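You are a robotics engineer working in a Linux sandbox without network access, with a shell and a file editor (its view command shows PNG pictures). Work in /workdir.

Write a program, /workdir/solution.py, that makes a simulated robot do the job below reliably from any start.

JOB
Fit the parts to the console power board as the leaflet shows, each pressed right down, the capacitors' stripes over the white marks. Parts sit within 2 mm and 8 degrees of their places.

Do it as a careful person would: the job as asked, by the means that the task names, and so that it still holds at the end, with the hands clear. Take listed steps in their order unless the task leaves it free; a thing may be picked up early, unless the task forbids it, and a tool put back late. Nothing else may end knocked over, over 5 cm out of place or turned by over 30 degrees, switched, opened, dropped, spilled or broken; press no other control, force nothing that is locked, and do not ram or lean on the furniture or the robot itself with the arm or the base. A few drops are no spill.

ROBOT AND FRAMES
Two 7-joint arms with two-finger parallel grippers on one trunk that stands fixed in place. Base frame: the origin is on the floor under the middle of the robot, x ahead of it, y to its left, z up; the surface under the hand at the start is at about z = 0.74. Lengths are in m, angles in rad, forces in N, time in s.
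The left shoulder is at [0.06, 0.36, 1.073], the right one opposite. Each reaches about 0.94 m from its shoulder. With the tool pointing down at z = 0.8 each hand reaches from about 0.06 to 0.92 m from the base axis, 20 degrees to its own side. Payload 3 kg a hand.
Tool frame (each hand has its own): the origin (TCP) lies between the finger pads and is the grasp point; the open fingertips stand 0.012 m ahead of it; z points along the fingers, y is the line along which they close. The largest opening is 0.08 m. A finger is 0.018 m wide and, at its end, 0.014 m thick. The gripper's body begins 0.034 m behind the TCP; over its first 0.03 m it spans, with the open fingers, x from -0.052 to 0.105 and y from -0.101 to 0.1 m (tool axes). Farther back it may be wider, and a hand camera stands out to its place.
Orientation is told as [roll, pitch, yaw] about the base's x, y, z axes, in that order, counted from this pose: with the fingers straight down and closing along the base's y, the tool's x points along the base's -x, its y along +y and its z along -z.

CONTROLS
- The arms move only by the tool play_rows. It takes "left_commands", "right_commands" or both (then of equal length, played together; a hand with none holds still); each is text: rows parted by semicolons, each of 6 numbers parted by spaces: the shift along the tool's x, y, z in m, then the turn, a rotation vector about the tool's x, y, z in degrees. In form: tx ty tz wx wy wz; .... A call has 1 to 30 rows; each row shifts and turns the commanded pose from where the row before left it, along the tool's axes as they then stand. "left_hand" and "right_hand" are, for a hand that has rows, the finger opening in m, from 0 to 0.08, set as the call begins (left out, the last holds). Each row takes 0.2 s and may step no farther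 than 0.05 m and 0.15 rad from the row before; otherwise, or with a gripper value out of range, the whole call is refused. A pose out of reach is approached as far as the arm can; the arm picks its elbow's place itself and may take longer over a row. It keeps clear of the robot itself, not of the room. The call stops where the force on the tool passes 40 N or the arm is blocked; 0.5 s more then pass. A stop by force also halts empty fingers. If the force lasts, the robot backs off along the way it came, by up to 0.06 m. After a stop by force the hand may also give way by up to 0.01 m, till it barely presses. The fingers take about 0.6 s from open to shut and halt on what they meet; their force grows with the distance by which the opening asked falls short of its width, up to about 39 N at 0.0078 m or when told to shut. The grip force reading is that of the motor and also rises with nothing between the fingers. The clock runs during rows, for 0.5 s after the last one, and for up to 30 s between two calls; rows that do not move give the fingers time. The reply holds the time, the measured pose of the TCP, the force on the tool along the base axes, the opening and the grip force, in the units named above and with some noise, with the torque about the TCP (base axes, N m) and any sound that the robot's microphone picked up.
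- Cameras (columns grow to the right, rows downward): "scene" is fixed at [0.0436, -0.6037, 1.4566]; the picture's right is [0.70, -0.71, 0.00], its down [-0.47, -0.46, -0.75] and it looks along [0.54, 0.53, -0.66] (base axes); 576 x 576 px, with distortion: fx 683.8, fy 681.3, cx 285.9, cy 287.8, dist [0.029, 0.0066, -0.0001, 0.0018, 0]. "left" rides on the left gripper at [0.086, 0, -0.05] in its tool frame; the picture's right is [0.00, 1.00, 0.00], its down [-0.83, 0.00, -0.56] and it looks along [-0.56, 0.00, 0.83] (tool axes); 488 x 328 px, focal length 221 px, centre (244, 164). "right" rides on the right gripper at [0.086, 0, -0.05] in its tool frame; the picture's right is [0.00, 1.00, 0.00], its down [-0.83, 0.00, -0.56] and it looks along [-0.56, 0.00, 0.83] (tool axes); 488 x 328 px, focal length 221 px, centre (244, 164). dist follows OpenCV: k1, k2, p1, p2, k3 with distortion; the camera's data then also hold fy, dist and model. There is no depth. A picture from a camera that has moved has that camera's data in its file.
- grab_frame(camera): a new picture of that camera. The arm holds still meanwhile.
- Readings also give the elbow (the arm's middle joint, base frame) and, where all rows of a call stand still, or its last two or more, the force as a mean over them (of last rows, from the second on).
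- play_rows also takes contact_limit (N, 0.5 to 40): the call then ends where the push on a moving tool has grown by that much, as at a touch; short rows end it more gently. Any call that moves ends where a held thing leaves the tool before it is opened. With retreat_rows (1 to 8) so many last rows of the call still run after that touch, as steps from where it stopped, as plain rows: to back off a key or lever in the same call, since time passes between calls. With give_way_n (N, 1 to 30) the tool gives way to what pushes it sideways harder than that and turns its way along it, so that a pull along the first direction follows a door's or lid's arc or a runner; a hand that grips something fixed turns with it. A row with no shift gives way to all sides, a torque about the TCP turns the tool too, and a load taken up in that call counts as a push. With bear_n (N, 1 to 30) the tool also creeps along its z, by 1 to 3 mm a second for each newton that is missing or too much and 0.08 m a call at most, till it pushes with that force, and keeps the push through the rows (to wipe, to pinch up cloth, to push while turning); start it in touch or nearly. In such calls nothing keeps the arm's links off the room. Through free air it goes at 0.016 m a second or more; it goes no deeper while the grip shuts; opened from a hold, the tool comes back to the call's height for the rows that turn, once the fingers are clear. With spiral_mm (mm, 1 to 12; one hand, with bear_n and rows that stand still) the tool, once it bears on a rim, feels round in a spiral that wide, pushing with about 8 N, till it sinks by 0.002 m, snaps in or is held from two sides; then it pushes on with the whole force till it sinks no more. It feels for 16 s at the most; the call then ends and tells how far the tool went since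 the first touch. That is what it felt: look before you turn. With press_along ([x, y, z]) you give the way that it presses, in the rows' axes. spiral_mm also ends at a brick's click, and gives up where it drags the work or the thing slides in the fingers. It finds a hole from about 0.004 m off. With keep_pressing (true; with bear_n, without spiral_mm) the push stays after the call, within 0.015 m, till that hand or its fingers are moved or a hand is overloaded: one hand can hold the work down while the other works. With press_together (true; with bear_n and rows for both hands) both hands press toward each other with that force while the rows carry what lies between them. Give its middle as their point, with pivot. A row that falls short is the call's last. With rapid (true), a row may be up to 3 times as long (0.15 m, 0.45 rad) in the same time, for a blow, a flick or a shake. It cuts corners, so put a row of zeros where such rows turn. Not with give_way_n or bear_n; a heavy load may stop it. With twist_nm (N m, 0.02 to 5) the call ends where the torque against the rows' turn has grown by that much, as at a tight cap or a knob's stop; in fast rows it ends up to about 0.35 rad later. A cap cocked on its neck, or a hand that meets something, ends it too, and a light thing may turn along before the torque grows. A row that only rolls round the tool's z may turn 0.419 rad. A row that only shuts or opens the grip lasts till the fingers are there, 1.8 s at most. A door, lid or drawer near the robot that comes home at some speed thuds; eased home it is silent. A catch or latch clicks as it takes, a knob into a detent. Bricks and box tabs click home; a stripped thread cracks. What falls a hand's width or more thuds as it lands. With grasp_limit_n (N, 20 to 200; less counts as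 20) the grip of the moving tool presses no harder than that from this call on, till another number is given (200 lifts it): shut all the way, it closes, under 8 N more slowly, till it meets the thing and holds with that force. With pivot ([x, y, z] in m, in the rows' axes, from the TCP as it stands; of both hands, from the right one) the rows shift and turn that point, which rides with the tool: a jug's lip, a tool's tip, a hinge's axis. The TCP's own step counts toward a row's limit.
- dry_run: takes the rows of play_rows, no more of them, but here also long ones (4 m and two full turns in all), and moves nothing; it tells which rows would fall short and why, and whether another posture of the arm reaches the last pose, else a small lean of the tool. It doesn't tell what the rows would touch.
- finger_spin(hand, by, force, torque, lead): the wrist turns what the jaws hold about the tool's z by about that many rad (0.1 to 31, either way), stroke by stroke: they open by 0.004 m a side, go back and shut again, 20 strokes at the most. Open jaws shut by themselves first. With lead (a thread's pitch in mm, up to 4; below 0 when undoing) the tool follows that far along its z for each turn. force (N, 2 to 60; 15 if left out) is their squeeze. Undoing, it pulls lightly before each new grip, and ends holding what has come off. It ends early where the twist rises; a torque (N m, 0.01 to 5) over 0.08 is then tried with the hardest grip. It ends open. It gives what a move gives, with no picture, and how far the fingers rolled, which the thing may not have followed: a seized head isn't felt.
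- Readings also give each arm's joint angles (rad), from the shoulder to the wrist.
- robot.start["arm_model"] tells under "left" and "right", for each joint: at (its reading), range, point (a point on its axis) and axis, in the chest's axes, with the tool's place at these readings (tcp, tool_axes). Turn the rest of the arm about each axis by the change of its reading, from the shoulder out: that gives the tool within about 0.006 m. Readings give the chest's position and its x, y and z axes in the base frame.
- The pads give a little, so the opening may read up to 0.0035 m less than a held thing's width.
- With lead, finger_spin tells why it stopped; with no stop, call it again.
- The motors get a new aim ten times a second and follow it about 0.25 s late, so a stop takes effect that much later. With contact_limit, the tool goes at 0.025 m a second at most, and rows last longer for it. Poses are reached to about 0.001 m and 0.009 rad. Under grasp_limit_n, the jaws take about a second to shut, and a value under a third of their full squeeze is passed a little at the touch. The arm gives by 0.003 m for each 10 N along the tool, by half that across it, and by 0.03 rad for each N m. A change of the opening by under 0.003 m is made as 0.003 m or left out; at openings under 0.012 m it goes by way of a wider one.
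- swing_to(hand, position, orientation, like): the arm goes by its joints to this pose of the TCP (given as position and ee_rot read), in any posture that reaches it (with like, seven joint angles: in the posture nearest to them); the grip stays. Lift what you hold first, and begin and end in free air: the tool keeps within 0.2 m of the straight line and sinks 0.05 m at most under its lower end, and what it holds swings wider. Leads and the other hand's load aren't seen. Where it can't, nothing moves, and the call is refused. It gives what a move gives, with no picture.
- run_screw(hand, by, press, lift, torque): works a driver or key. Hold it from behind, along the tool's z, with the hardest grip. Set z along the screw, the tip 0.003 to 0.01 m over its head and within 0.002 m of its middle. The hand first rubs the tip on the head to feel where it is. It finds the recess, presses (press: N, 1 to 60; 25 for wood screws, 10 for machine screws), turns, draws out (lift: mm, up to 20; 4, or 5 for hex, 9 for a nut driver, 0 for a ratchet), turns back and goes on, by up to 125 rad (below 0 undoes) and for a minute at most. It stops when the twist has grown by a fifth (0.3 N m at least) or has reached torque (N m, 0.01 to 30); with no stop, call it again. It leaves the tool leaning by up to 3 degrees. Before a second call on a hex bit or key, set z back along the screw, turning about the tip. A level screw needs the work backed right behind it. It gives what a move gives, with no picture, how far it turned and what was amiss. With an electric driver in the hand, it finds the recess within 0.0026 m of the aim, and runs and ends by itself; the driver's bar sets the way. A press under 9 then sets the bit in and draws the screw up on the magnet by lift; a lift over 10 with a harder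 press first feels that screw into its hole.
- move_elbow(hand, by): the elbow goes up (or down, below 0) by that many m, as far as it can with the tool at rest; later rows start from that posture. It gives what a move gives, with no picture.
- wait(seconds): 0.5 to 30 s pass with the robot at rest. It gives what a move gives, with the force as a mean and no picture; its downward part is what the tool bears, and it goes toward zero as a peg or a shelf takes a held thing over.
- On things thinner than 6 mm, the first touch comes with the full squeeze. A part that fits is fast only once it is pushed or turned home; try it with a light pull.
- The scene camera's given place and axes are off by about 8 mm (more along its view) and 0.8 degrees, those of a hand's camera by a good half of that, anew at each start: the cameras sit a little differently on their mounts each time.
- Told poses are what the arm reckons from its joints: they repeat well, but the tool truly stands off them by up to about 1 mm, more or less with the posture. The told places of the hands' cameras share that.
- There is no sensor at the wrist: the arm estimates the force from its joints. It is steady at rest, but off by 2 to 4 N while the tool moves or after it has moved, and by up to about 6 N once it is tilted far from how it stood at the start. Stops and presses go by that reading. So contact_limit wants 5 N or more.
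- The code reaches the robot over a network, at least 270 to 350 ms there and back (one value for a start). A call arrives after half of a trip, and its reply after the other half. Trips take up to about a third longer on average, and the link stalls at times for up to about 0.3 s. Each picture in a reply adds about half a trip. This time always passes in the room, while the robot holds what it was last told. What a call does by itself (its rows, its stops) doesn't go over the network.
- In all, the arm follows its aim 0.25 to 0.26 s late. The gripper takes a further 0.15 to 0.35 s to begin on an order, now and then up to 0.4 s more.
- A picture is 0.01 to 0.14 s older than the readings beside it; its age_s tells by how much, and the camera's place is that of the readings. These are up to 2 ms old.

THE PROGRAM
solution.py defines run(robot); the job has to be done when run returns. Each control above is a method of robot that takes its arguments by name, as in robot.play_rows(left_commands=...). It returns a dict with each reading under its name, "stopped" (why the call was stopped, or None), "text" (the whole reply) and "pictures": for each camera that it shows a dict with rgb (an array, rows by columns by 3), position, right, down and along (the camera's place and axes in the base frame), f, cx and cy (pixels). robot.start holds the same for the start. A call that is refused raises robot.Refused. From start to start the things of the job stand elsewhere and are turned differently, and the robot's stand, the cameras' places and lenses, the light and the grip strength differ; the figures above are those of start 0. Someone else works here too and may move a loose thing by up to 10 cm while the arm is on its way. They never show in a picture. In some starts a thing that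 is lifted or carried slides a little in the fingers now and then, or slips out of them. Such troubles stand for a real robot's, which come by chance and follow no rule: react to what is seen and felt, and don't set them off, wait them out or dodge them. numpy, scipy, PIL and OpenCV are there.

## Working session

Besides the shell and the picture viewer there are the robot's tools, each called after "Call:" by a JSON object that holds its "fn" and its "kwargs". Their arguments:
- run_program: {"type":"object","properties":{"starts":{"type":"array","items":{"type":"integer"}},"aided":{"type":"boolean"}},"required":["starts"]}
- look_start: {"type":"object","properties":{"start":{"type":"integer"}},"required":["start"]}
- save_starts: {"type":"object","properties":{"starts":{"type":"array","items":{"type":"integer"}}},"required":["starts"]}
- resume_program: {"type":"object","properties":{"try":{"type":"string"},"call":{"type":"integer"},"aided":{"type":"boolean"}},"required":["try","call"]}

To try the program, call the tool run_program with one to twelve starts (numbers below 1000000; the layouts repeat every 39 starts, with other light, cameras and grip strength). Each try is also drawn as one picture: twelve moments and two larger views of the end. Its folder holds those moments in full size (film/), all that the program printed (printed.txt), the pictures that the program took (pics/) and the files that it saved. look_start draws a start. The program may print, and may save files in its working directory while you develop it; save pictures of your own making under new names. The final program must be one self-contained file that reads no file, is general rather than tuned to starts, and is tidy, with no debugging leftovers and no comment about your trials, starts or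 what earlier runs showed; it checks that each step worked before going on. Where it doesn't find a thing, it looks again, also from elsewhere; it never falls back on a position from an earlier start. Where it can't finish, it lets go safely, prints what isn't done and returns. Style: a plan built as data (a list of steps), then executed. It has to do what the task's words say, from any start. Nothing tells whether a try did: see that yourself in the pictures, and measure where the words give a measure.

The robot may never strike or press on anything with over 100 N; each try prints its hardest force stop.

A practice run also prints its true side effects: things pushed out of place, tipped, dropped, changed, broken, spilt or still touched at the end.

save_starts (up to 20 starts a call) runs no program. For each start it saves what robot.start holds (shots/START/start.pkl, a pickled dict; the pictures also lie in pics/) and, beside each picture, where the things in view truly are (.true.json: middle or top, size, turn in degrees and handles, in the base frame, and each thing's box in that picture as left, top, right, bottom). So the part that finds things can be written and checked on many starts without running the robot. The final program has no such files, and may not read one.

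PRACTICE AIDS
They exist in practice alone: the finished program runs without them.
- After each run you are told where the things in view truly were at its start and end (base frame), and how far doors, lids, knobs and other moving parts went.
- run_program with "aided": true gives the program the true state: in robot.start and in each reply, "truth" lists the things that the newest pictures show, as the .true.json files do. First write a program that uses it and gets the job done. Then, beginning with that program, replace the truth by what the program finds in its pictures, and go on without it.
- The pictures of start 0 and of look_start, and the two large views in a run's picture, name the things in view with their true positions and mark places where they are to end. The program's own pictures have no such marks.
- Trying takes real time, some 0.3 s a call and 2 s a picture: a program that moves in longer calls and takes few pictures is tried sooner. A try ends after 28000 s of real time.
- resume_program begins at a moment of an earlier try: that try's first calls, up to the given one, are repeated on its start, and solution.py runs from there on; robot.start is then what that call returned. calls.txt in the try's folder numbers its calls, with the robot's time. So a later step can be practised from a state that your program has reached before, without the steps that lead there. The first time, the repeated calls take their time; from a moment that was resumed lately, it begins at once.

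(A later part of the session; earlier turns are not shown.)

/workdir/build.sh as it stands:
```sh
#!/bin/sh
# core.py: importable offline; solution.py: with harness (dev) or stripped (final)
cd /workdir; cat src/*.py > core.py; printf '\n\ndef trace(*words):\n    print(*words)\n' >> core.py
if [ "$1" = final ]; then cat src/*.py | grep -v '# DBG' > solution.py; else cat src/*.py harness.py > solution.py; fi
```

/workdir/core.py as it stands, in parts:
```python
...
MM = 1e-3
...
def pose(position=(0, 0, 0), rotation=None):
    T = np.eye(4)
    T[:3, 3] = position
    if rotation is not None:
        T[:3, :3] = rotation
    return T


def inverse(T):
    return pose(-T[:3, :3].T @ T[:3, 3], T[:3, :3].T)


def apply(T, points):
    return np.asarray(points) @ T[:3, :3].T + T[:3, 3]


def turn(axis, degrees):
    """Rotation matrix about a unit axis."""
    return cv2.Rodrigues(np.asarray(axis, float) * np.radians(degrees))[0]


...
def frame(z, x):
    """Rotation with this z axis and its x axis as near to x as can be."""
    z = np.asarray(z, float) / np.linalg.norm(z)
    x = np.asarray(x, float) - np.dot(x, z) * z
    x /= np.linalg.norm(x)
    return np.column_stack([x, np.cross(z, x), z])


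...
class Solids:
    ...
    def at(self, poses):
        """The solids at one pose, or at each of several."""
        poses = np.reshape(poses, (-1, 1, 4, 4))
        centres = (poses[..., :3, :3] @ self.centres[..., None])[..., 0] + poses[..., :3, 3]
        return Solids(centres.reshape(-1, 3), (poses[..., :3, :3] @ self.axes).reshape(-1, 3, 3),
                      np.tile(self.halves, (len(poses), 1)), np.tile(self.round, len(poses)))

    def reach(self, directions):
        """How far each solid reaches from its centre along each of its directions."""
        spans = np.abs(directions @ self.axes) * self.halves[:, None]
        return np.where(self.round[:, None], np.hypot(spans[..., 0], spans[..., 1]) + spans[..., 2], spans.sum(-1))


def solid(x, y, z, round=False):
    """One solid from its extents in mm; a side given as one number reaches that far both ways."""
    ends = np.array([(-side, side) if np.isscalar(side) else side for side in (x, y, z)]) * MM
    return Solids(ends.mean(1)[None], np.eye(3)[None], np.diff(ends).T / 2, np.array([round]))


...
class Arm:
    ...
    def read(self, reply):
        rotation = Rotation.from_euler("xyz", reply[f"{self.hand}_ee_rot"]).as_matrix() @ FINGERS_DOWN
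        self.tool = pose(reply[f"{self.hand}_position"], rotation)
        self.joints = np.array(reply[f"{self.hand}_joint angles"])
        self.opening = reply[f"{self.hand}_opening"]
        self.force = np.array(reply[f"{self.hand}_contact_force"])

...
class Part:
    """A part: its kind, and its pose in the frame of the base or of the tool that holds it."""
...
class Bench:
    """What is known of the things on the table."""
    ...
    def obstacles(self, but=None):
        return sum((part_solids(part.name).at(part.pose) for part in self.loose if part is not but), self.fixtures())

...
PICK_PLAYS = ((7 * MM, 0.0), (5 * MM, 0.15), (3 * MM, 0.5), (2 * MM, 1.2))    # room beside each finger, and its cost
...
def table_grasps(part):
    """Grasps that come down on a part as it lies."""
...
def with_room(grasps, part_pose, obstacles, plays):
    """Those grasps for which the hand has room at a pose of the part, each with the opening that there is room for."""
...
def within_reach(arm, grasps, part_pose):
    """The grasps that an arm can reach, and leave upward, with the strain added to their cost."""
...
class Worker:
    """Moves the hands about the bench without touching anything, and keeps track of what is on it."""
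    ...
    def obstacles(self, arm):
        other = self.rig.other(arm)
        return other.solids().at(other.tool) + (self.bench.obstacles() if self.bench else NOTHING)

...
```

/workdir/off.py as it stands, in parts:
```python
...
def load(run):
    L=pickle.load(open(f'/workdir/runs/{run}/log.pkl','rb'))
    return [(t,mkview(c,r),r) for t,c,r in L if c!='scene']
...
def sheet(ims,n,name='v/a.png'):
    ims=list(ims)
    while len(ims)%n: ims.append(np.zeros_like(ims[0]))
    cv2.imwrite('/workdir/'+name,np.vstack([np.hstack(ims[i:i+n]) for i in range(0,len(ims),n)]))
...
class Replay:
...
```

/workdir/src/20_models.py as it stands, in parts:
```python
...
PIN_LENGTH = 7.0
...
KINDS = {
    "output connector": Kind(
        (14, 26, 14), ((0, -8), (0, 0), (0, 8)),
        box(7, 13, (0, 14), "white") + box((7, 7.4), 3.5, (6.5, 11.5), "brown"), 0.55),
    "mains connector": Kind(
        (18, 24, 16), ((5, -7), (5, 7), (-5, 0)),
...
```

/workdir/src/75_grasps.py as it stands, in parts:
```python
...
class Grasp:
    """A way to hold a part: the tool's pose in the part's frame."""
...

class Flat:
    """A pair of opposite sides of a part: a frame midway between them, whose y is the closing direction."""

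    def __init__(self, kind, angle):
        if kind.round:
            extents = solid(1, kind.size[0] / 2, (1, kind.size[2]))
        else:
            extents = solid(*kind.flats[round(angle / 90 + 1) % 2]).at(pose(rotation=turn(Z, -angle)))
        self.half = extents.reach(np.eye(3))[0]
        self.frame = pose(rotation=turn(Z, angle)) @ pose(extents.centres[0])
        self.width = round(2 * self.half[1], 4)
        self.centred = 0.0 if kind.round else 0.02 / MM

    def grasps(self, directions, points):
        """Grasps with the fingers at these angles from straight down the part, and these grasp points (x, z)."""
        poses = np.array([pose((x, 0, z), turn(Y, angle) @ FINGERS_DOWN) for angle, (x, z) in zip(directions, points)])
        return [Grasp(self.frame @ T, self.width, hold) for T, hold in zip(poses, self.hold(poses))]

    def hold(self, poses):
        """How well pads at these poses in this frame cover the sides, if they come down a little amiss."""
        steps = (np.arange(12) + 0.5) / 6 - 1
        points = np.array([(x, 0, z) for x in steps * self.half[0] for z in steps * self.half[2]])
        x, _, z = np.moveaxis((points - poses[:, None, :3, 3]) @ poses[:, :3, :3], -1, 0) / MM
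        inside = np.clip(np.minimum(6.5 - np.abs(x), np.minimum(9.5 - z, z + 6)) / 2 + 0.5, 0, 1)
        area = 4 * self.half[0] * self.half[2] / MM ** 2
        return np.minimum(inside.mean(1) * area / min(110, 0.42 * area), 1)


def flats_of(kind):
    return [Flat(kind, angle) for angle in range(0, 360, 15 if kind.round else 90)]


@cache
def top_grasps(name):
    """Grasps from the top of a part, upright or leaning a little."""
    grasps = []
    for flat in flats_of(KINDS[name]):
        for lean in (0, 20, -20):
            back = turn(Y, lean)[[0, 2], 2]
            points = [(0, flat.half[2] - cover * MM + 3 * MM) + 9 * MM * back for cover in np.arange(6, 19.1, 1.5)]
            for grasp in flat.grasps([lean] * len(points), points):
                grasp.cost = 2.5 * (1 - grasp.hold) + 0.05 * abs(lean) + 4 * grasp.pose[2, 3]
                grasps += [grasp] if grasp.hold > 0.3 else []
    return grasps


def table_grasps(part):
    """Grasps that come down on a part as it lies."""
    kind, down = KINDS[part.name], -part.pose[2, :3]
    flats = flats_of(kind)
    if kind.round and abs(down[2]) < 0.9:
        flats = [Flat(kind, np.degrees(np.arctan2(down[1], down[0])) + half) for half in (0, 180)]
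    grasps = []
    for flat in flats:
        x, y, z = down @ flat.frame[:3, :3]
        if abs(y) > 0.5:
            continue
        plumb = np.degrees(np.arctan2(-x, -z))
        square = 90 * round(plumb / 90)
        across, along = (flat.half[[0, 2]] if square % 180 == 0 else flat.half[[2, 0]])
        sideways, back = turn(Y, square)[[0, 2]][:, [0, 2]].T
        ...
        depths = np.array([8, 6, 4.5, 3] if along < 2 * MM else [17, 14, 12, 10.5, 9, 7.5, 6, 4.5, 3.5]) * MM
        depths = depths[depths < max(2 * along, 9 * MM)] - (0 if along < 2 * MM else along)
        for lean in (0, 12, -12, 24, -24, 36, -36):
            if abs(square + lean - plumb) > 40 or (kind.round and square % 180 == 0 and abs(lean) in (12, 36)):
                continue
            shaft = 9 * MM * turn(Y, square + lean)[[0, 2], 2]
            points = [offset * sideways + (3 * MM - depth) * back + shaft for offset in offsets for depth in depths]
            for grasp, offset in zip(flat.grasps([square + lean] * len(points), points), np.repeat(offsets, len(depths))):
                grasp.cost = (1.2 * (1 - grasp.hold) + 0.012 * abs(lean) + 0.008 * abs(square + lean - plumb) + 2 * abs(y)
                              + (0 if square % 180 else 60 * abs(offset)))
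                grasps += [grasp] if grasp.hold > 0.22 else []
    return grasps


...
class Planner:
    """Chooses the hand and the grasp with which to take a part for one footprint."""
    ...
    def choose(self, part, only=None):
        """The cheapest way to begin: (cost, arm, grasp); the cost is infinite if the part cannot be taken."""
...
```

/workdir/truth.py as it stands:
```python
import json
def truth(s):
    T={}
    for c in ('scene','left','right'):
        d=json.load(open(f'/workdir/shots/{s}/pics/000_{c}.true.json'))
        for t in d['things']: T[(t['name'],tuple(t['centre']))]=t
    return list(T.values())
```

```bash
cd /workdir && cat src/80_work.py src/99_run.py; cat off.py sv.py t13.py
```

```text
# ----------------------------------------------------------------------- travelling and looking

# Views of the board for calibrating a camera: pitch and yaw of the tool, and distance.
CALIBRATION_VIEWS = ((0, 0, 0.21), (12, 70, 0.17), (5, 0, 0.14), (12, -70, 0.17), (25, 0, 0.19))
# Views that cover the table: camera place beside the tray's middle, pitch of the tool.
SURVEY_VIEWS = {
    "left": ((0.0, 0.0, 12), (-0.17, 0.0, 12), (-0.34, 0.02, 12), (-0.34, -0.13, 25), (-0.17, -0.13, 25)),
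    "right": ((0.0, -0.13, 25), (0.17, -0.13, 25), (0.34, -0.13, 25), (0.34, 0.02, 12), (0.17, 0.0, 12)),
}
TABLE_REGION = ((0.0, 0.04), (0.456, 0.22))
FINGER_BIAS = np.array([0.9, 0.0, -0.1]) * MM


class Worker:
    """Moves the hands about the bench without touching anything, and keeps track of what is on it."""

    def __init__(self, robot):
        self.rig = Rig(robot)
        self.arms = list(self.rig.arms.values())
        self.bench = None

    def obstacles(self, arm):
        other = self.rig.other(arm)
        return other.solids().at(other.tool) + (self.bench.obstacles() if self.bench else NOTHING)

    def route(self, arm, goal, opening=None):
        """A path to a pose that keeps clear of everything, or None."""
        start, obstacles, body = arm.aim, self.obstacles(arm), arm.solids()
        if opening is not None:
            body += finger_solids(max(opening, arm.opening), min(opening, arm.opening))
        room = min(20 * MM, gaps(body, [start, goal], obstacles).min() - 1 * MM)
        detours = [()]
        if self.bench:
            table, front = self.bench.tray[2, 3], self.bench.tray[0, 3] - 0.03
            for height in (table + 0.10, table + 0.17):
                up, down = (shifted(T, max(0.0, height - T[2, 3]) * Z) for T in (start, goal))
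                back, forth = (shifted(T, min(0.0, front - T[0, 3]) * X) for T in (up, down))
                detours += [(up, down), (up, forth, down), (up, back, down), (up, back, forth, down)]
        for corners in detours:
            path, joints, last = [], arm.joints, start
            for corner in (*corners, goal):
                if distance(last, corner) < 1e-6 and angle_between(last, corner) < 0.01:
                    continue
                leg = arm.sweep(last, joints[6], corner)
                if gaps(body, arm.sweep(last, joints[6], corner, 0.012, 6), obstacles).min() < room:
                    break
                joints, last = arm.chain.follow(joints, leg), corner
                if joints is None:
                    break
                path += [*leg, corner]
            else:
                return path[:-1] or [goal]
        return None

    def go(self, arm, goal, opening=None):
        """Travel to a pose in free air; the other hand first gets out of the way."""
        other = self.rig.other(arm)
        if not other.load and distance(other.tool, other.park) > 0.02 and self.crowds(other, goal):
            self.travel(other, other.park)
        self.travel(arm, goal, opening)

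    @staticmethod
    def crowds(other, goal):
        return other.side * (other.tool[1, 3] - goal[1, 3]) < 0.36 or other.side * other.tool[1, 3] < 0.05

    def travel(self, arm, goal, opening=None):
        path = self.route(arm, goal, opening)
        if path is None:
            raise Trouble(f"no clear way for the {arm.hand} hand")
        self.rig.move(arm, path, opening)

    def look_from(self, arm, goal):
        """A picture from a pose, or None if the hand cannot get there."""
        if np.isinf(arm.strain_at(goal)):
            return None
        if self.bench and gaps(HAND_BODY + finger_solids(OPEN), goal, self.bench.obstacles())[0] < 12 * MM:
            return None
        try:
            self.go(arm, goal, OPEN)
        except Trouble:
            return None
        return self.rig.look(arm)

    def find_board(self):
        """Search for the board, from one place after another."""
        for x, y in ((0.42, 0.0), (0.36, -0.2), (0.36, 0.2), (0.46, 0.0)):
            arm = self.rig.arms["left" if y >= 0 else "right"]
            view = self.look_from(arm, pose((x, y, 1.0), pointing()))
            if view:
                board, score = search_board(view, 0.765)
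                if score > 0.35 and (sighting := sight_board(view, board)):
                    position, x_axis = sighting[2][:3, 3], sighting[2][:3, 0]
                    return pose((*position[:2], board[2, 3]), frame(Z, x_axis))
        raise Trouble("the board is nowhere to be seen")

    def get_bearings(self):
        """Find the board, calibrate the cameras on it and map the table."""
        for arm in self.arms:
            self.rig.move(arm, straight(arm.aim, shifted(arm.aim, (min(0.0, 0.45 - arm.aim[0, 3]), 0, 0.02))))
        self.bench = Bench(self.find_board())
        board, tray = self.bench.board, self.bench.tray
        close, wide = [], []
        for arm in self.arms:
            close += [self.look_from(arm, viewpoint(apply(board, (0, -0.01, 0)), away, pointing(yaw, pitch)))
                      for pitch, yaw, away in CALIBRATION_VIEWS]
            wide += [self.look_from(arm, viewpoint(apply(tray, (u, v, 0.25)), 0, pointing(0, pitch)))
                     for u, v, pitch in SURVEY_VIEWS[arm.hand]]
        self.take_stock([view for view in close if view], [view for view in wide if view])

    def take_stock(self, close, wide):
        board = self.bench.board
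        sightings = [(view, *sighting[:2]) for view in close + wide[::3] if (sighting := sight_board(view, board))]
        for arm in self.arms:
            if sum(view.hand == arm.hand for view, _, _ in sightings) < 2:
                raise Trouble(f"the {arm.hand} camera did not make out the board")
            arm.card = mat_colour([view for view in close + wide if view.hand == arm.hand])
        for view in close + wide:
            view.colours = balanced(view.rgb, self.rig.arms[view.hand].card, True)
        fingers = {}
        for _ in range(2):
            board, mounts = calibrate(sightings, board, fingers)
            for view in close + wide:
                view.camera = view.told @ mounts[view.hand]
            fingers = fingers or {hand: grasp_point([view for view in close if view.hand == hand]) for hand in HANDS}
        for arm in self.arms:
            arm.mount = mounts[arm.hand]
        for view in close + wide:
            view.hidden = finger_nearness(view, view.tool, view.opening)
        trace("board", board[:3, 3] * 1e3, np.degrees(to_vector(board)[3:]), len(sightings), [to_vector(m) * 1e3 for m in mounts.values()])  # DBG
        self.bench = Bench(pose(board[:3, 3], frame(Z, board[:3, 0])))
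        self.bench.locate_tray(wide)
        self.bench.locate_leaflet(wide)
        trace("tray", to_vector(inverse(board) @ self.bench.tray) * 1e3, "leaflet", to_vector(inverse(board) @ self.bench.leaflet) * 1e3)  # DBG
        self.bench.discover([self.bench.backdrop(view) for view in close + wide], *TABLE_REGION)


def grasp_point(views):
    """Where a hand's grasp point is told to be, and where its fingers show it, in its camera's frame."""
    told, seen = [], []
    for view in views:
        bare = replace(view, hidden=np.zeros_like(view.hidden))
        T, _ = fit_shape(finger_shape(view.opening), view.tool, [bare], (3, 3, 3, 0.01, 0.01, 0.01), stages=(2, 2, 1, 1, 0, 0))
        told.append(apply(inverse(view.told), view.tool[:3, 3]))
        seen.append(apply(inverse(view.camera) @ T, -FINGER_BIAS))
    return np.median(told, 0), np.median(seen, 0)


def run(robot):
    Worker(robot).get_bearings()
import pickle, time, sys
from core import *
import core
np.set_printoptions(precision=2,suppress=True,linewidth=170)
def mkview(c,r):
    p=r['pictures'][c]; rd=r['read']
    R=np.column_stack([p['right'],p['down'],p['along']]); u,_,vt=np.linalg.svd(R)
    told=pose(p['position'],u@vt)
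    tool=pose(rd[c+'_position'],Rotation.from_euler('xyz',rd[c+'_ee_rot']).as_matrix()@FINGERS_DOWN)
    return View(c,p['rgb'],np.array([p['f'],p['cx'],p['cy']]),told,told.copy(),tool,rd[c+'_opening'])
def load(run):
    L=pickle.load(open(f'/workdir/runs/{run}/log.pkl','rb'))
    return [(t,mkview(c,r),r) for t,c,r in L if c!='scene']
def calib(L,verbose=False):
    V=[v for t,v,r in L if t=='board']
    t0=time.time(); board,sc=search_board(V[0],0.765)
    if verbose: print('search',board[:3,3]*1e3,np.degrees(np.arctan2(board[1,0],board[0,0])),sc,time.time()-t0)
    S=[]
    for v in V:
        s=sight_board(v,board)
        if s: S.append((v,s[0],s[1]))
        if verbose: print(v.hand,s and (len(s[0]),s[2][:3,3]*1e3,np.std(v.project(apply(s[2],s[0]))[0]-s[1]).round(2)))
    if verbose: print(time.time()-t0)
    board,m=calibrate(S,board)
    for t,v,r in L: v.camera=v.told@m[v.hand]
    for h in HANDS:
        if any(v.hand==h for v in V):
            card=mat_colour([v for v in V if v.hand==h])
            for t,v,r in L:
                if v.hand==h: v.colours=balanced(v.rgb,card,True)
    if verbose: print('board',board[:3,3]*1e3,np.degrees(to_vector(board)[3:]),{h:to_vector(x)*[1e3,1e3,1e3,57.3,57.3,57.3] for h,x in m.items()},time.time()-t0)
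    return board,m,S
def overlay(v,items,centre,half=50,sc=4,plain=False):
    u=np.round(v.project(centre)[0]).astype(int); x0,y0=u[0]-half,u[1]-half
    M=np.array([[sc,0,(0.5-x0)*sc-0.5],[0,sc,(0.5-y0)*sc-0.5]],float)
    im=cv2.warpAffine(v.rgb,M,(2*half*sc,2*half*sc),flags=cv2.INTER_CUBIC)
    im=(255*(im/255.)**0.7).astype(np.uint8)[...,::-1].copy()
    if not plain:
      for shape,T in items:
        lab,_=draw(shape,inverse(v.camera)@T,v.lens,(x0,y0,2*half,2*half),sc)
        e=(lab!=np.roll(lab,1,0))|(lab!=np.roll(lab,1,1))
        im[e]=(0.35*im[e]+0.65*np.array((255,0,255))).astype(np.uint8)
    return cv2.rotate(im,cv2.ROTATE_180)
def sheet(ims,n,name='v/a.png'):
    ims=list(ims)
    while len(ims)%n: ims.append(np.zeros_like(ims[0]))
    cv2.imwrite('/workdir/'+name,np.vstack([np.hstack(ims[i:i+n]) for i in range(0,len(ims),n)]))
def readlog(run):
    out=[]
    with open(f'/workdir/runs/{run}/log.pkl','rb') as f:
        while True:
            try: out.append(pickle.load(f))
            except EOFError: return out
def unpack(r):
    r=dict(r); r['pictures']={c:{**p,'rgb':cv2.imdecode(p['rgb'],1)} for c,p in r.get('pictures',{}).items()}
    return r
class Replay:
    class Refused(Exception): pass
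    def __init__(s,run,strict=True):
        s.log=readlog(run); s.start=unpack(s.log[0][2]); s.i=0; s.strict=strict
    def __getattr__(s,name):
        def call(**a):
            s.i+=1
            if s.i>=len(s.log): raise KeyboardInterrupt('end of log')
            n,b,r=s.log[s.i]
            if n!=name or (s.strict and a!=b): raise KeyboardInterrupt(f'diverged at {s.i}: {n} {str(b)[:100]} / {name} {str(a)[:100]}')
            if 'refused' in r: raise s.Refused(r['refused'])
            return unpack(r)
        return call
def views_of(run):
    out=[];last=None
    for i,(n,a,r) in enumerate(readlog(run)):
        if n=='grab_frame':
            v=mkview(a['camera'],{**unpack(r),'read':last}); v.call=i; out.append(v)
        elif 'left_position' in r: last=r
    return out
def truth_of(run):
    D={}
    for n,a,r in readlog(run):
        for t in r.get('truth',[]):
            old=[k for k in D if k[0]==t['name'] and np.linalg.norm(np.subtract(k[1],t['centre']))<0.015]
            for k in old: del D[k]
            D[t['name'],tuple(t['centre'])]=t
    return list(D.values())
# offline survey evaluation
from off import *
import os
from truth import truth
cv2.setNumThreads(1)
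def survey(run,verbose=False):
    rp=Replay(run,False); W=Worker(rp)
    V=views_of(run)
    for v in V: v.hidden=finger_nearness(v,v.tool,v.opening)
    b,sc=search_board(V[0],0.765); s=sight_board(V[0],b)[2]
    W.bench=Bench(pose((*s[:2,3],0.765),frame(Z,s[:3,0])))
    V=V[1:21]
    wide=[v for v in V if v.camera[2,3]>0.985][:10]; close=[v for v in V if v.camera[2,3]<=0.985 and v.call<=wide[-1].call]
    core.trace=(lambda *a:print(*a)) if verbose else (lambda *a:None)
    W.take_stock(close,wide)
    return W,close,wide
def report(run,W):
    T=truth(int(run.split('start')[1])%39); left=list(W.bench.loose); out=[]; errs=[]
    for t in T:
        c=np.array(t['centre'])
        if t['name']=='leaflet': out.append('leaf %s'%((apply(W.bench.leaflet,[0,0.0965,0])-c)[:2]*1e3).round())
        if 'tray' in t['name']: out.append('tray %s'%((W.bench.tray[:3,3]-[*c[:2],0.748])*1e3).round(1))
        if t['name'] not in KINDS: continue
        m=[p for p in left if np.linalg.norm(p.middle-c)<0.014]
        if not m: out.append(f"MISS {t['name']} {c*1e3} {t['tilt']}"); continue
        p=m[0]; left.remove(p)
        e=(apply(p.pose,KINDS[p.name].middle-[0,0,0.0035])-c)*1e3; tilt=np.degrees(np.arccos(p.pose[2,2])); errs.append(np.linalg.norm(e))
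        if p.name!=t['name']: out.append(f"WRONG {t['name']}->{p.name} {p.gain:.0f} {p.share:.2f}")
        elif np.linalg.norm(e)>3.5 or abs(tilt-t['tilt'])>15: out.append(f"OFF {p.name} {e.round()} tilt {tilt:.0f}/{t['tilt']}")
    for p in left: out.append(f"EXTRA {p.name} {(p.middle*1e3).round()} {p.gain:.0f} {p.share:.2f}")
    print(run,'err %.1f'%np.median(errs),'; '.join(out),flush=True)
if __name__=='__main__':
    for run in [a for a in sys.argv[1:] if a!='-v']:
        t0=time.time(); W,close,wide=survey(run,'-v' in sys.argv); report(run,W)
        pickle.dump((W.bench,{a.hand:(a.mount,a.card) for a in W.arms}),open(f'runs/{run}/bench.pkl','wb'))
        if '-v' in sys.argv: print(time.time()-t0)
from sv import *
ORDER=['J2','J1','C1','RV1','D1','L1','T1','C5','C4','C6','Q1','C2','C3']
for run in [a for a in sys.argv[1:] if a!='-v']:
    B,_=pickle.load(open(f'runs/{run}/bench.pkl','rb')); W=Worker(Replay(run,False)); out=[]; t00=time.time()
    for place in ORDER:
        t0=time.time(); P=Planner(B,W.arms,place); t1=time.time()
        C=[(P.choose(p),p) for p in B.loose if p.name==PLACES[place][0]]
        if not C: out.append(place+':none'); B.fitted.append(place); continue
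        (c,arm,g),p=min(C,key=lambda x:x[0][0])
        out.append(f'{place}:{c:.1f}')
        if '-v' in sys.argv and g:
            _,_,tk=best_pair([g],P.finals[OTHER[arm.hand]])
            print(place,'%.2f'%c,arm.hand,'up',p.pose[2,:3].round(1),'A',g.pose[:3,3]*1e3,g.pose[:3,2],'h%.2f o%.0f/%.0f'%(g.hold,g.opening*1e3,g.width*1e3),'B',tk and (tk.pose[:3,3]*1e3,tk.pose[:3,0],'h%.2f'%tk.hold),'%.1f %.1f'%(t1-t0,time.time()-t1))
        B.loose.remove(p); B.fitted.append(place)
    print(run,' '.join(out),'%.0fs'%(time.time()-t00),flush=True)
```

```bash
cd /workdir && ./build.sh && python t13.py 008_start0 008_start4 -v; cat truth.py; python - <<'E'
from truth import truth
for t in truth(0): print({k:v for k,v in t.items() if k not in('box',)})
E
```

```text
J2 0.74 left up [ 1. -0.  0.] A [11.3  -0.    4.63] [-0.98  0.    0.21] h0.77 o40/26 B (array([ 0. ,  0. , 15.5]), array([-0., -1.,  0.]), 'h0.94') 0.1 0.2
J1 0.85 right up [ 0. -0. -1.] A [3. 0. 0.] [-0.  0.  1.] h1.00 o30/24 B (array([ 0. ,  0. , 14.5]), array([-0., -1.,  0.]), 'h1.00') 0.1 0.2
C1 0.14 right up [ 0. -0.  1.] A [ 0.  0. 19.] [ 0.  0. -1.] h1.00 o25/11 B None 0.2 0.5
RV1 0.16 right up [-0.1 -0.1  1. ] A [ 0.  0. 18.] [ 0.  0. -1.] h1.00 o20/6 B None 0.3 0.7
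D1 0.03 left up [-0.  0.  1.] A [ 0.   0.  16.5] [ 0.  0. -1.] h1.00 o36/22 B None 0.1 0.5
L1 0.41 right up [ 0.  1. -0.] A [0.  5.  3.5] [-0. -1. -0.] h1.00 o38/24 B (array([ 0.,  0., 25.]), array([-1.,  0.,  0.]), 'h0.91') 0.2 0.3
T1 0.05 right up [-0.  0.  1.] A [ 0.  0. 19.] [ 0.  0. -1.] h1.00 o46/32 B None 0.1 0.5
C5 1.14 right up [ 0.8 -0.6 -0. ] A [ 7.19 -5.08 -0.37] [-0.8   0.56  0.21] h0.32 o30/16 B (array([ 0. ,  0. , 23.5]), array([-0.87, -0.5 ,  0.  ]), 'h1.00') 0.4 0.5
C4 6.22 left up [-1.  -0.   0.2] A [-6.   -0.02 15.  ] [ 1.  0. -0.] h1.00 o26/16 B None 0.5 0.6
Q1 0.17 left up [-0.  1.  0.] A [ 0.  10.5  6.5] [-0. -1. -0.] h0.97 o50/36 B (array([ 0. ,  3.5, 29. ]), array([-0., -1.,  0.]), 'h1.00') 0.1 0.3
C2 0.45 left up [-0.4  0.9 -0. ] A [-2.21  5.58  7.5 ] [ 0.37 -0.93 -0.  ] h0.88 o36/22 B (array([ 0. ,  0. , 31.5]), array([-0., -1.,  0.]), 'h0.98') 0.8 1.2
C3 6.46 right up [ 1.  -0.2  0.1] A [ 7.31 -1.66 31.  ] [-0.98  0.22 -0.  ] h0.79 o32/22 B None 0.4 0.5
008_start0 J2:0.7 J1:0.9 C1:0.1 RV1:0.2 D1:0.0 L1:0.4 T1:0.0 C5:1.1 C4:6.2 C6:inf Q1:0.2 C2:0.5 C3:6.5 10s
J2 0.66 left up [ 1.   0.  -0.1] A [ 9.8  -0.    4.63] [-0.98  0.    0.21] h0.99 o36/26 B (array([ 0. ,  0. , 15.5]), array([-0., -1.,  0.]), 'h0.94') 0.1 0.2
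J1 1.61 right up [ 1. -0. -0.] A [ 7. -0. -4.] [-1.  0. -0.] h0.26 o38/24 B (array([ 0. ,  0. , 17.5]), array([-0., -1.,  0.]), 'h0.95') 0.1 0.3
C1 2.93 right up [0. 1. 0.] A [ 0.   12.8   6.13] [-0.   -0.98  0.21] h0.31 o36/26 B (array([ 0. ,  0. , 17.5]), array([-1.,  0.,  0.]), 'h1.00') 0.2 0.2
RV1 0.18 right up [-0.1 -0.1  1. ] A [ 0.  0. 18.] [ 0.  0. -1.] h1.00 o20/6 B None 0.2 0.6
D1 0.00 left up [0. 0. 1.] A [ 0.   0.  16.5] [ 0.  0. -1.] h1.00 o36/22 B None 0.1 0.6
L1 0.40 right up [-0.  1. -0.] A [0.  5.  3.5] [-0. -1. -0.] h1.00 o38/24 B (array([ 0.,  0., 25.]), array([-1.,  0.,  0.]), 'h0.91') 0.2 0.3
T1 0.24 right up [-0.  0.  1.] A [ 0.  0. 19.] [ 0.  0. -1.] h1.00 o46/32 B None 0.1 0.5
C5 1.06 right up [ 1.  -0.3  0. ] A [ 7.03 -1.97 -1.37] [-0.94  0.26  0.21] h0.53 o26/16 B (array([ 0. ,  0. , 23.5]), array([-1.,  0.,  0.]), 'h1.00') 0.4 0.5
C4 1.11 right up [ 1.  -0.2 -0. ] A [ 5.82 -1.46  1.5 ] [-0.97  0.24 -0.  ] h0.69 o22/16 B (array([ 0.,  0., 25.]), array([-0.26, -0.97,  0.  ]), 'h0.94') 0.5 0.5
Q1 0.21 left up [-0.  1.  0.] A [ 0.  10.5  6.5] [-0. -1. -0.] h0.97 o50/36 B (array([ 0. ,  3.5, 29. ]), array([-0., -1.,  0.]), 'h1.00') 0.1 0.3
C2 0.67 right up [-0.2 -1.  -0. ] A [-1.3  -5.86  4.5 ] [ 0.22  0.98 -0.  ] h0.67 o32/22 B (array([ 0.,  0., 30.]), array([ 0.26, -0.97,  0.  ]), 'h1.00') 0.7 1.4
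C3 6.15 left up [ 1.  -0.3  0.1] A [ 3.84 -1.12 28.5 ] [-0.96  0.28 -0.  ] h0.93 o36/22 B None 0.4 0.8
008_start4 J2:0.7 J1:1.6 C1:2.9 RV1:0.2 D1:0.0 L1:0.4 T1:0.2 C5:1.1 C4:1.1 C6:inf Q1:0.2 C2:0.7 C3:6.2 10s
import json
def truth(s):
    T={}
    for c in ('scene','left','right'):
        d=json.load(open(f'/workdir/shots/{s}/pics/000_{c}.true.json'))
        for t in d['things']: T[(t['name'],tuple(t['centre']))]=t
    return list(T.values())
{'name': 'mains connector', 'centre': [0.357, 0.137, 0.751], 'size': [0.018, 0.024, 0.023], 'yaw': 155.0, 'tilt': 180, 'foot_top_z': [0.74, 0.763]}
{'name': 'disc varistor', 'centre': [0.465, 0.13, 0.763], 'size': [0.018, 0.006, 0.027], 'yaw': -90.0, 'tilt': 0, 'foot_top_z': [0.75, 0.777]}
{'name': 'film capacitor', 'centre': [0.605, -0.31, 0.763], 'size': [0.026, 0.011, 0.026], 'yaw': 0.0, 'tilt': 0, 'foot_top_z': [0.75, 0.776]}
{'name': 'copper choke', 'centre': [0.456, -0.165, 0.758], 'size': [0.026, 0.02, 0.032], 'yaw': 140.0, 'tilt': 90, 'foot_top_z': [0.748, 0.768]}
{'name': 'bridge rectifier', 'centre': [0.465, -0.25, 0.763], 'size': [0.022, 0.006, 0.026], 'yaw': 90.0, 'tilt': 0, 'foot_top_z': [0.75, 0.776]}
{'name': 'large capacitor', 'centre': [0.486, 0.325, 0.751], 'size': [0.022, 0.022, 0.043], 'yaw': -43.0, 'tilt': 90, 'foot_top_z': [0.736, 0.766]}
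{'name': 'large capacitor', 'centre': [0.509, -0.299, 0.759], 'size': [0.022, 0.022, 0.043], 'yaw': 2.0, 'tilt': 90, 'foot_top_z': [0.746, 0.771]}
{'name': 'transistor heat sink', 'centre': [0.39, -0.058, 0.756], 'size': [0.036, 0.016, 0.039], 'yaw': -94.0, 'tilt': 90, 'foot_top_z': [0.748, 0.764]}
{'name': 'transformer', 'centre': [0.508, -0.404, 0.765], 'size': [0.034, 0.03, 0.035], 'yaw': -136.0, 'tilt': 0, 'foot_top_z': [0.748, 0.783]}
{'name': 'small capacitor', 'centre': [0.725, 0.157, 0.748], 'size': [0.016, 0.016, 0.032], 'yaw': 175.0, 'tilt': 90, 'foot_top_z': [0.737, 0.759]}
{'name': 'small capacitor', 'centre': [0.654, -0.251, 0.756], 'size': [0.016, 0.016, 0.032], 'yaw': -84.0, 'tilt': 90, 'foot_top_z': [0.746, 0.766]}
{'name': 'small capacitor', 'centre': [0.49, 0.05, 0.756], 'size': [0.016, 0.016, 0.032], 'yaw': 175.0, 'tilt': 90, 'foot_top_z': [0.747, 0.765]}
{'name': 'output connector', 'centre': [0.414, -0.286, 0.755], 'size': [0.014, 0.026, 0.021], 'yaw': -73.0, 'tilt': 90, 'foot_top_z': [0.748, 0.762]}
{'name': 'leaflet', 'centre': [0.78, -0.09, 0.873], 'size': [0.42, 0.193, 0.265], 'yaw': -90.0, 'tilt': 0, 'foot_top_z': [0.74, 1.005]}
{'name': 'console power board', 'centre': [0.565, -0.09, 0.757], 'size': [0.238, 0.138, 0.018], 'yaw': -90.0, 'tilt': 0, 'foot_top_z': [0.748, 0.766]}
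{'name': 'green job tray', 'centre': [0.525, -0.09, 0.767], 'size': [0.66, 0.3, 0.054], 'yaw': -90.0, 'tilt': 0, 'foot_top_z': [0.74, 0.794]}
```

View /workdir/start0/pics/000_scene.png

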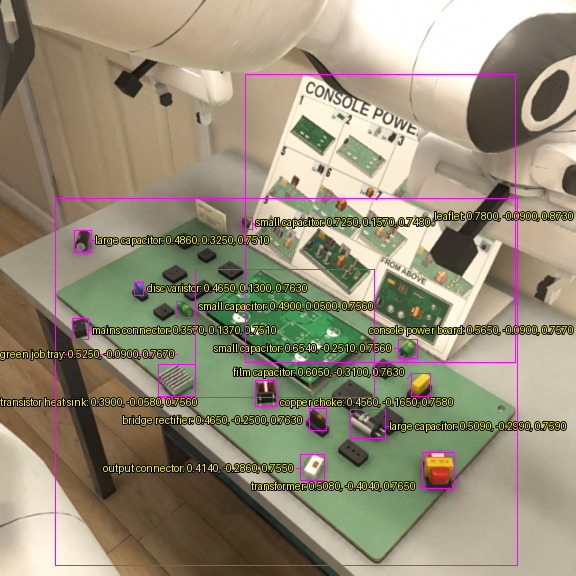

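```bash
cd /workdir && cat > t14.py <<'E'
from sv import *
for run in sys.argv[1:]:
    B,_=pickle.load(open(f'runs/{run}/bench.pkl','rb')); W=Worker(Replay(run,False))
    for p in B.loose:
        if 'capacitor' not in p.name or 'film' in p.name: continue
        G=table_grasps(p); R=with_room(G,p.pose,B.obstacles(p),PICK_PLAYS)
        T=inverse(B.tray)@p.pose
        print(run,p.name[:5],'mid',apply(inverse(B.tray),p.middle)*1e3,'axis',T[:3,2],len(G),len(R),[len(within_reach(a,R,p.pose)) for a in W.arms], 'zrange',R and (min(g.pose[2,3] for g in R)*1e3,max(g.pose[2,3] for g in R)*1e3))
E
python t14.py 008_start0 008_start4 008_start6 008_start8
```

```text
008_start0 small mid [161.03 132.94   7.41] axis [-0.09  1.   -0.  ] 1150 15 [0, 15] zrange (np.float64(-0.37120521735983447), np.float64(20.62879478264016))
008_start0 small mid [-242.33  200.93   -1.65] axis [ 0.99 -0.1   0.03] 1150 0 [0, 0] zrange []
008_start0 small mid [-136.38  -35.56    8.43] axis [ 0.99 -0.07  0.15] 992 47 [38, 25] zrange (np.float64(11.839370212317803), np.float64(18.87120521735984))
008_start0 large mid [-413.54  -41.45    1.22] axis [ 0.73 -0.68 -0.  ] 1484 662 [629, 317] zrange (np.float64(-3.660629787682199), np.float64(40.37120521735984))
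008_start0 large mid [206.31 -16.35  10.44] axis [-1.   -0.03  0.09] 1274 78 [24, 70] zrange (np.float64(25.839370212317792), np.float64(36.62879478264017))
008_start4 small mid [-309.12  114.5     8.46] axis [-0.24  0.97  0.02] 1150 100 [100, 100] zrange (np.float64(-1.8712052173598341), np.float64(19.62879478264017))
008_start4 small mid [-152.86  -99.64    7.75] axis [-1.    0.   -0.01] 1150 330 [180, 208] zrange (np.float64(-4.371205217359828), np.float64(29.0))
008_start4 small mid [155.13  57.95   6.49] axis [ 0.99  0.13 -0.07] 992 0 [0, 0] zrange []
008_start4 large mid [239.38 -15.55  10.51] axis [0.99 0.06 0.14] 1274 321 [172, 250] zrange (np.float64(22.83937021231779), np.float64(41.16062978768224))
008_start4 large mid [-265.34   23.95    9.06] axis [ 0.22  0.97 -0.03] 1484 498 [424, 498] zrange (np.float64(-3.660629787682199), np.float64(39.37120521735987))
008_start6 small mid [-107.8  -166.14   -1.31] axis [-0.98  0.18  0.08] 992 0 [0, 0] zrange []
008_start6 small mid [159.61  80.63  21.8 ] axis [ 0.03 -0.04  1.  ] 504 375 [119, 347] zrange (np.float64(19.221909118783405), np.float64(31.000000000000004))
008_start6 small mid [-219.62   80.86   21.61] axis [ 0.01 -0.01  1.  ] 504 387 [352, 28] zrange (np.float64(19.221909118783405), np.float64(31.000000000000004))
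008_start6 large mid [305.25  16.07  10.49] axis [-0.84 -0.53  0.13] 1274 807 [47, 807] zrange (np.float64(-1.4999999999999978), np.float64(42.79006727063229))
008_start6 large mid [-220.31   11.71   26.37] axis [ 0.03 -0.11  0.99] 480 480 [419, 273] zrange (np.float64(30.221909118783405), np.float64(41.221909118783415))
008_start8 small mid [-109.53 -104.94    7.88] axis [-0.12  0.99  0.1 ] 992 297 [264, 289] zrange (np.float64(-2.499999999999992), np.float64(30.660629787682197))
008_start8 small mid [-247.94  107.92    8.33] axis [-0.15 -0.99  0.04] 1150 68 [68, 68] zrange (np.float64(-1.1287947826401634), np.float64(17.160629787682197))
008_start8 small mid [150.79 103.39   7.3 ] axis [-0.88 -0.47  0.04] 1150 0 [0, 0] zrange []
008_start8 large mid [253.19  20.36  11.67] axis [-0.18  0.98  0.  ] 1484 21 [20, 14] zrange (np.float64(33.20993272936774), np.float64(40.660629787682204))
008_start8 large mid [-192.52   37.08   10.75] axis [ 0.79 -0.62  0.01] 1484 0 [0, 0] zrange []
```

```bash
cd /workdir && python - <<'E'
import re
s=open('src/75_grasps.py').read()
old=s[s.index('class Flat:'):s.index('    def grasps(self')]
new='''class Flat:
    """A pair of opposite sides of a part: a frame midway between them, whose y is the closing direction."""

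    def __init__(self, extents, rotation, cost=0.0):
        self.half = extents.reach(rotation.T)[0]
        self.frame = pose(extents.centres[0], rotation)
        self.width = round(2 * self.half[1], 4)
        self.cost = cost

'''
s=s.replace(old,new)
s=s.replace("return [Grasp(self.frame @ T, self.width, hold) for T, hold","return [Grasp(self.frame @ T, self.width, hold, self.cost) for T, hold")
old=s[s.index('def flats_of'):s.index('@cache\ndef top_grasps')]
new='''def side_flat(kind, angle):
    rotation = turn(Z, angle)
    if kind.round:
        return Flat(solid(1, kind.size[0] / 2, (1, kind.size[2])).at(pose(rotation=rotation)), rotation)
    extents = solid(*kind.flats[round(angle / 90 + 1) % 2])
    return Flat(extents, rotation, 0.4 * (extents.reach(rotation.T)[0, 0] < 4 * MM))


def side_flats(kind):
    return [side_flat(kind, angle) for angle in range(0, 360, 15 if kind.round else 90)]


def end_flats(kind, up):
    """The top of a lying part and the tips of its pins."""
    angle = np.degrees(np.arctan2(up[1], up[0]))
    up = turn(Z, angle if kind.round else 90 * round(angle / 90)) @ X
    extents = solid(kind.size[0] / 2, kind.size[1] / 2, (-PIN_LENGTH, kind.size[2]), kind.round)
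    return [Flat(extents, frame(up, np.cross(side * Z, up)), 1.5) for side in (1, -1)]


'''
s=s.replace(old,new)
s=s.replace("for flat in flats_of(KINDS[name]):","for flat in side_flats(KINDS[name]):")
s=s.replace("grasp.cost = 2.5 * (1 - grasp.hold)","grasp.cost += 2.5 * (1 - grasp.hold)")
s=s.replace('''    flats = flats_of(kind)
    if kind.round and abs(down[2]) < 0.9:
        flats = [Flat(kind, np.degrees(np.arctan2(down[1], down[0])) + half) for half in (0, 180)]
''','''    flats = side_flats(kind)
    if kind.round and abs(down[2]) < 0.9:
        flats = [side_flat(kind, np.degrees(np.arctan2(down[1], down[0])) + half) for half in (0, 180)]
    if abs(down[2]) < 0.5:
        flats += end_flats(kind, -down)
''')
s=s.replace('''grasp.cost = (1.2 * (1 - grasp.hold) + 0.012 * abs(lean) + 0.008 * abs(square + lean - plumb) + 2 * abs(y)
                              + (0''','''grasp.cost += (1.2 * (1 - grasp.hold) + 0.012 * abs(lean) + 0.008 * abs(square + lean - plumb) + 2 * abs(y)
                               + (0''')
open('src/75_grasps.py','w').write(s)
E
./build.sh && python t13.py 008_start0 008_start4 008_start6 008_start8
cat > t15.py <<'E'
# feasibility of picking the cans on all layouts, from the truth
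from sv import *
W=Worker(Replay('008_start0',False))
import collections
n=collections.Counter()
for s in map(int,sys.argv[1:]):
    T=truth(s); g=lambda n:[t for t in T if t['name']==n]
    c=g('console power board')[0]['centre']; B=Bench(pose((c[0],c[1],0.766),turn(Z,-90)))
    lf=g('leaflet')[0]['centre']; B.leaflet=pose((lf[0]-0.0965,lf[1],0.74),turn(Z,-90)); B.leaflet_found=True
    B.fitted=['J2','J1','C1','RV1','D1','L1','T1']
    out=[]
    for name,place in (('small capacitor','C4'),('large capacitor','C3')):
        P=Planner(B,W.arms,place)
        for t in g(name):
            if t['tilt']<30: continue
            res=[]
            for sg in (1,-1):
                a=np.radians(t['yaw']+90*sg); ax=np.array([np.cos(a),np.sin(a),0])
                p=Part(name,pose(np.array(t['centre'])-ax*(KINDS[name].size[2]-7)/2*MM,frame(ax,Z))); B.loose=[p]
                res.append(P.choose(p)[0])
            n[tuple(sorted('inf' if np.isinf(r) else 'end' if r>7.5 else 'set' if r>6 else 'ok' for r in res))]+=1
            if max(res)>7.5: out.append(f"{name[:5]} {(apply(inverse(B.tray),t['centre'])*1e3).round()} yaw{t['yaw']:.0f} t{t['tilt']} {np.round(res,1)}")
    print(s,'; '.join(out),flush=True)
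print(n)
E
(python t15.py $(seq 0 19) > v/o1.txt &  python t15.py $(seq 20 38) > v/o2.txt; wait); cat v/o1.txt v/o2.txt
```

```text
008_start0 J2:0.7 J1:0.9 C1:0.1 RV1:0.2 D1:0.4 L1:0.8 T1:0.0 C5:1.1 C4:6.2 C6:inf Q1:0.2 C2:0.5 C3:3.3 11s
008_start4 J2:0.7 J1:1.6 C1:2.9 RV1:0.2 D1:0.4 L1:0.8 T1:0.2 C5:1.1 C4:1.1 C6:inf Q1:0.2 C2:0.7 C3:3.7 11s
008_start6 J2:0.9 J1:0.3 C1:2.4 RV1:0.1 D1:0.5 L1:0.8 T1:0.0 C5:0.0 C4:0.0 C6:8.2 Q1:0.9 C2:0.1 C3:0.3 12s
008_start8 J2:2.8 J1:0.3 C1:1.2 RV1:0.2 D1:0.4 L1:1.2 T1:0.0 C5:0.8 C4:2.4 C6:8.8 Q1:0.4 C2:2.7 C3:3.0 10s
0 small [-247.  200.    0.] yaw175 t90 [inf inf]
1 small [-192.   79.    8.] yaw-87 t90 [inf inf]; small [190.  80.   8.] yaw15 t90 [8.4 3.2]; large [-155.  -31.   11.] yaw-5 t90 [inf 2.4]
2 small [-241.  100.    8.] yaw52 t90 [inf inf]; small [177. 117.   8.] yaw-14 t90 [8.4 8.4]
3 small [-213.  109.    8.] yaw-12 t90 [8.1 8.1]; small [204. 105.   8.] yaw27 t90 [8.4 8.4]
4 
5 small [191.  87.   8.] yaw-151 t90 [3.6 8.4]
6 small [-104. -167.    0.] yaw170 t90 [8. 8.]
7 small [-279.  123.    8.] yaw136 t90 [inf inf]
8 small [154. 105.   8.] yaw-153 t90 [8.7 8.7]
9 small [-188.  -45.    8.] yaw-105 t90 [6.5 8. ]
10 small [-186.  114.    8.] yaw28 t90 [7.3 inf]
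11 small [172.  59.   8.] yaw33 t90 [7.6 7.6]
12 small [-254.   84.    8.] yaw-97 t90 [8.4 8.4]; small [198.  94.   8.] yaw69 t90 [8.1 8.1]
13 
14 small [-199. -162.    3.] yaw150 t65 [7.8 7.8]
15 
16 small [-208.  132.    8.] yaw12 t90 [8.3 8.3]; small [168. 133.   8.] yaw-12 t90 [8.3 8.3]
17 small [-191.  115.    8.] yaw168 t90 [8.2 8.2]
18 small [171. 131.   8.] yaw-137 t90 [8.3 8.3]
19 small [181.  72.   8.] yaw75 t90 [8. 8.]
Counter({('ok', 'ok'): 61, ('end', 'end'): 14, ('ok', 'set'): 6, ('inf', 'inf'): 4, ('end', 'ok'): 2, ('set', 'set'): 2, ('inf', 'ok'): 1, ('end', 'set'): 1, ('inf', 'set'): 1})
20 small [-252.   78.    8.] yaw-103 t90 [8. 8.]; small [143. 116.   8.] yaw-179 t90 [inf inf]
21 small [-236.  100.    8.] yaw23 t90 [7.7 8.4]; small [241.  91.   9.] yaw-90 t94 [6.8 7.6]; small [-179.  -14.    8.] yaw-72 t90 [8.4 6.9]
22 small [-183.  131.    8.] yaw-35 t90 [inf inf]
23 
24 small [-259.  173.    0.] yaw1 t90 [inf inf]
25 
26 small [198.  74.   8.] yaw-120 t90 [8.4 8.4]
27 small [-139.  -12.    9.] yaw-111 t94 [inf 8.1]
28 small [-247.  171.    0.] yaw-29 t90 [inf inf]
29 small [-256.   89.    8.] yaw90 t90 [8.4 6.5]; small [182. 137.   8.] yaw10 t90 [8.3 8.3]
30 
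31 
32 small [164.  57.   9.] yaw180 t94 [7.2 8. ]
33 small [-235.  104.    8.] yaw1 t90 [8. 8.]
34 small [-175.  -87.    8.] yaw147 t90 [7.6 7.6]
35 
36 small [-228.   58.    9.] yaw-180 t94 [8.2 7.1]
37 small [-345.  115.    0.] yaw88 t90 [8.1 8.1]; small [146. 127.   8.] yaw-4 t90 [inf inf]
38 small [-356.   97.    0.] yaw113 t90 [7.6 7.6]
Counter({('ok', 'ok'): 50, ('end', 'end'): 8, ('ok', 'set'): 7, ('inf', 'inf'): 5, ('end', 'set'): 5, ('set', 'set'): 3, ('end', 'inf'): 1})
```

```bash
cd /workdir && ls runs runs/007_start10 runs/007_start10/pics | head -80; ls runs/008_start0/film
```

```text
runs:
003_start6
004_start6
005_start1
005_start16
006_start6
007_start10
008_start0
008_start4
008_start6
008_start8

runs/007_start10:
calls.txt
film
film.png
log.pkl
log.txt
pics
printed.txt
solution.py

runs/007_start10/pics:
000_left.json
000_left.png
000_right.json
000_right.png
000_scene.json
000_scene.png
005_right.json
005_right.png
007_right.json
007_right.png
010_right.json
010_right.png
012_right.json
012_right.png
015_right.json
015_right.png
017_right.json
017_right.png
023_right.json
023_right.png
025_right.json
025_right.png
028_right.json
028_right.png
030_right.json
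030_right.png
033_right.json
033_right.png
035_right.json
035_right.png
038_right.json
038_right.png
040_right.json
040_right.png
045_right.json
045_right.png
048_left.json
048_left.png
050_left.json
050_left.png
053_left.json
053_left.png
055_left.json
055_left.png
00_0s.png
01_6s.png
02_14s.png
03_21s.png
04_27s.png
05_32s.png
06_41s.png
07_48s.png
08_55s.png
09_61s.png
10_66s.png
11_71s.png
```

```bash
cd /workdir && cat > t16.py <<'E'
from off import *
ims=[cv2.rotate(cv2.imread(f'runs/007_start10/pics/{n:03d}_right.png'),cv2.ROTATE_180) for n in (23,25,28,30,33,35,38,40,45)]
sheet(ims,3)
E
python t16.py; cat runs/007_start10/calls.txt | cut -c1-100 | tail -40
```

```text
6 9.3 s grab_frame
7 12.7 s play_rows
8 13.0 s grab_frame
9 16.4 s play_rows
10 16.7 s grab_frame
11 20.1 s play_rows
12 20.4 s grab_frame
13 23.9 s play_rows
14 24.2 s grab_frame
15 28.2 s play_rows
16 31.3 s play_rows
17 33.3 s play_rows
18 33.6 s grab_frame
19 36.4 s play_rows
20 36.8 s grab_frame
21 39.5 s play_rows
22 39.9 s grab_frame
23 43.9 s play_rows
24 44.2 s grab_frame
25 47.0 s play_rows
26 47.4 s grab_frame
27 50.4 s play_rows
28 50.7 s grab_frame
29 52.7 s play_rows
30 53.0 s grab_frame
31 54.5 s play_rows
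32 54.8 s grab_frame
33 56.4 s play_rows
34 60.2 s play_rows
35 62.6 s play_rows
36 62.9 s grab_frame
37 65.5 s play_rows
38 65.9 s grab_frame
39 68.3 s play_rows
40 68.6 s grab_frame
41 70.8 s play_rows
42 71.1 s grab_frame
43 73.8 s play_rows
44 74.1 s grab_frame
45 74.6 s dry_run
```

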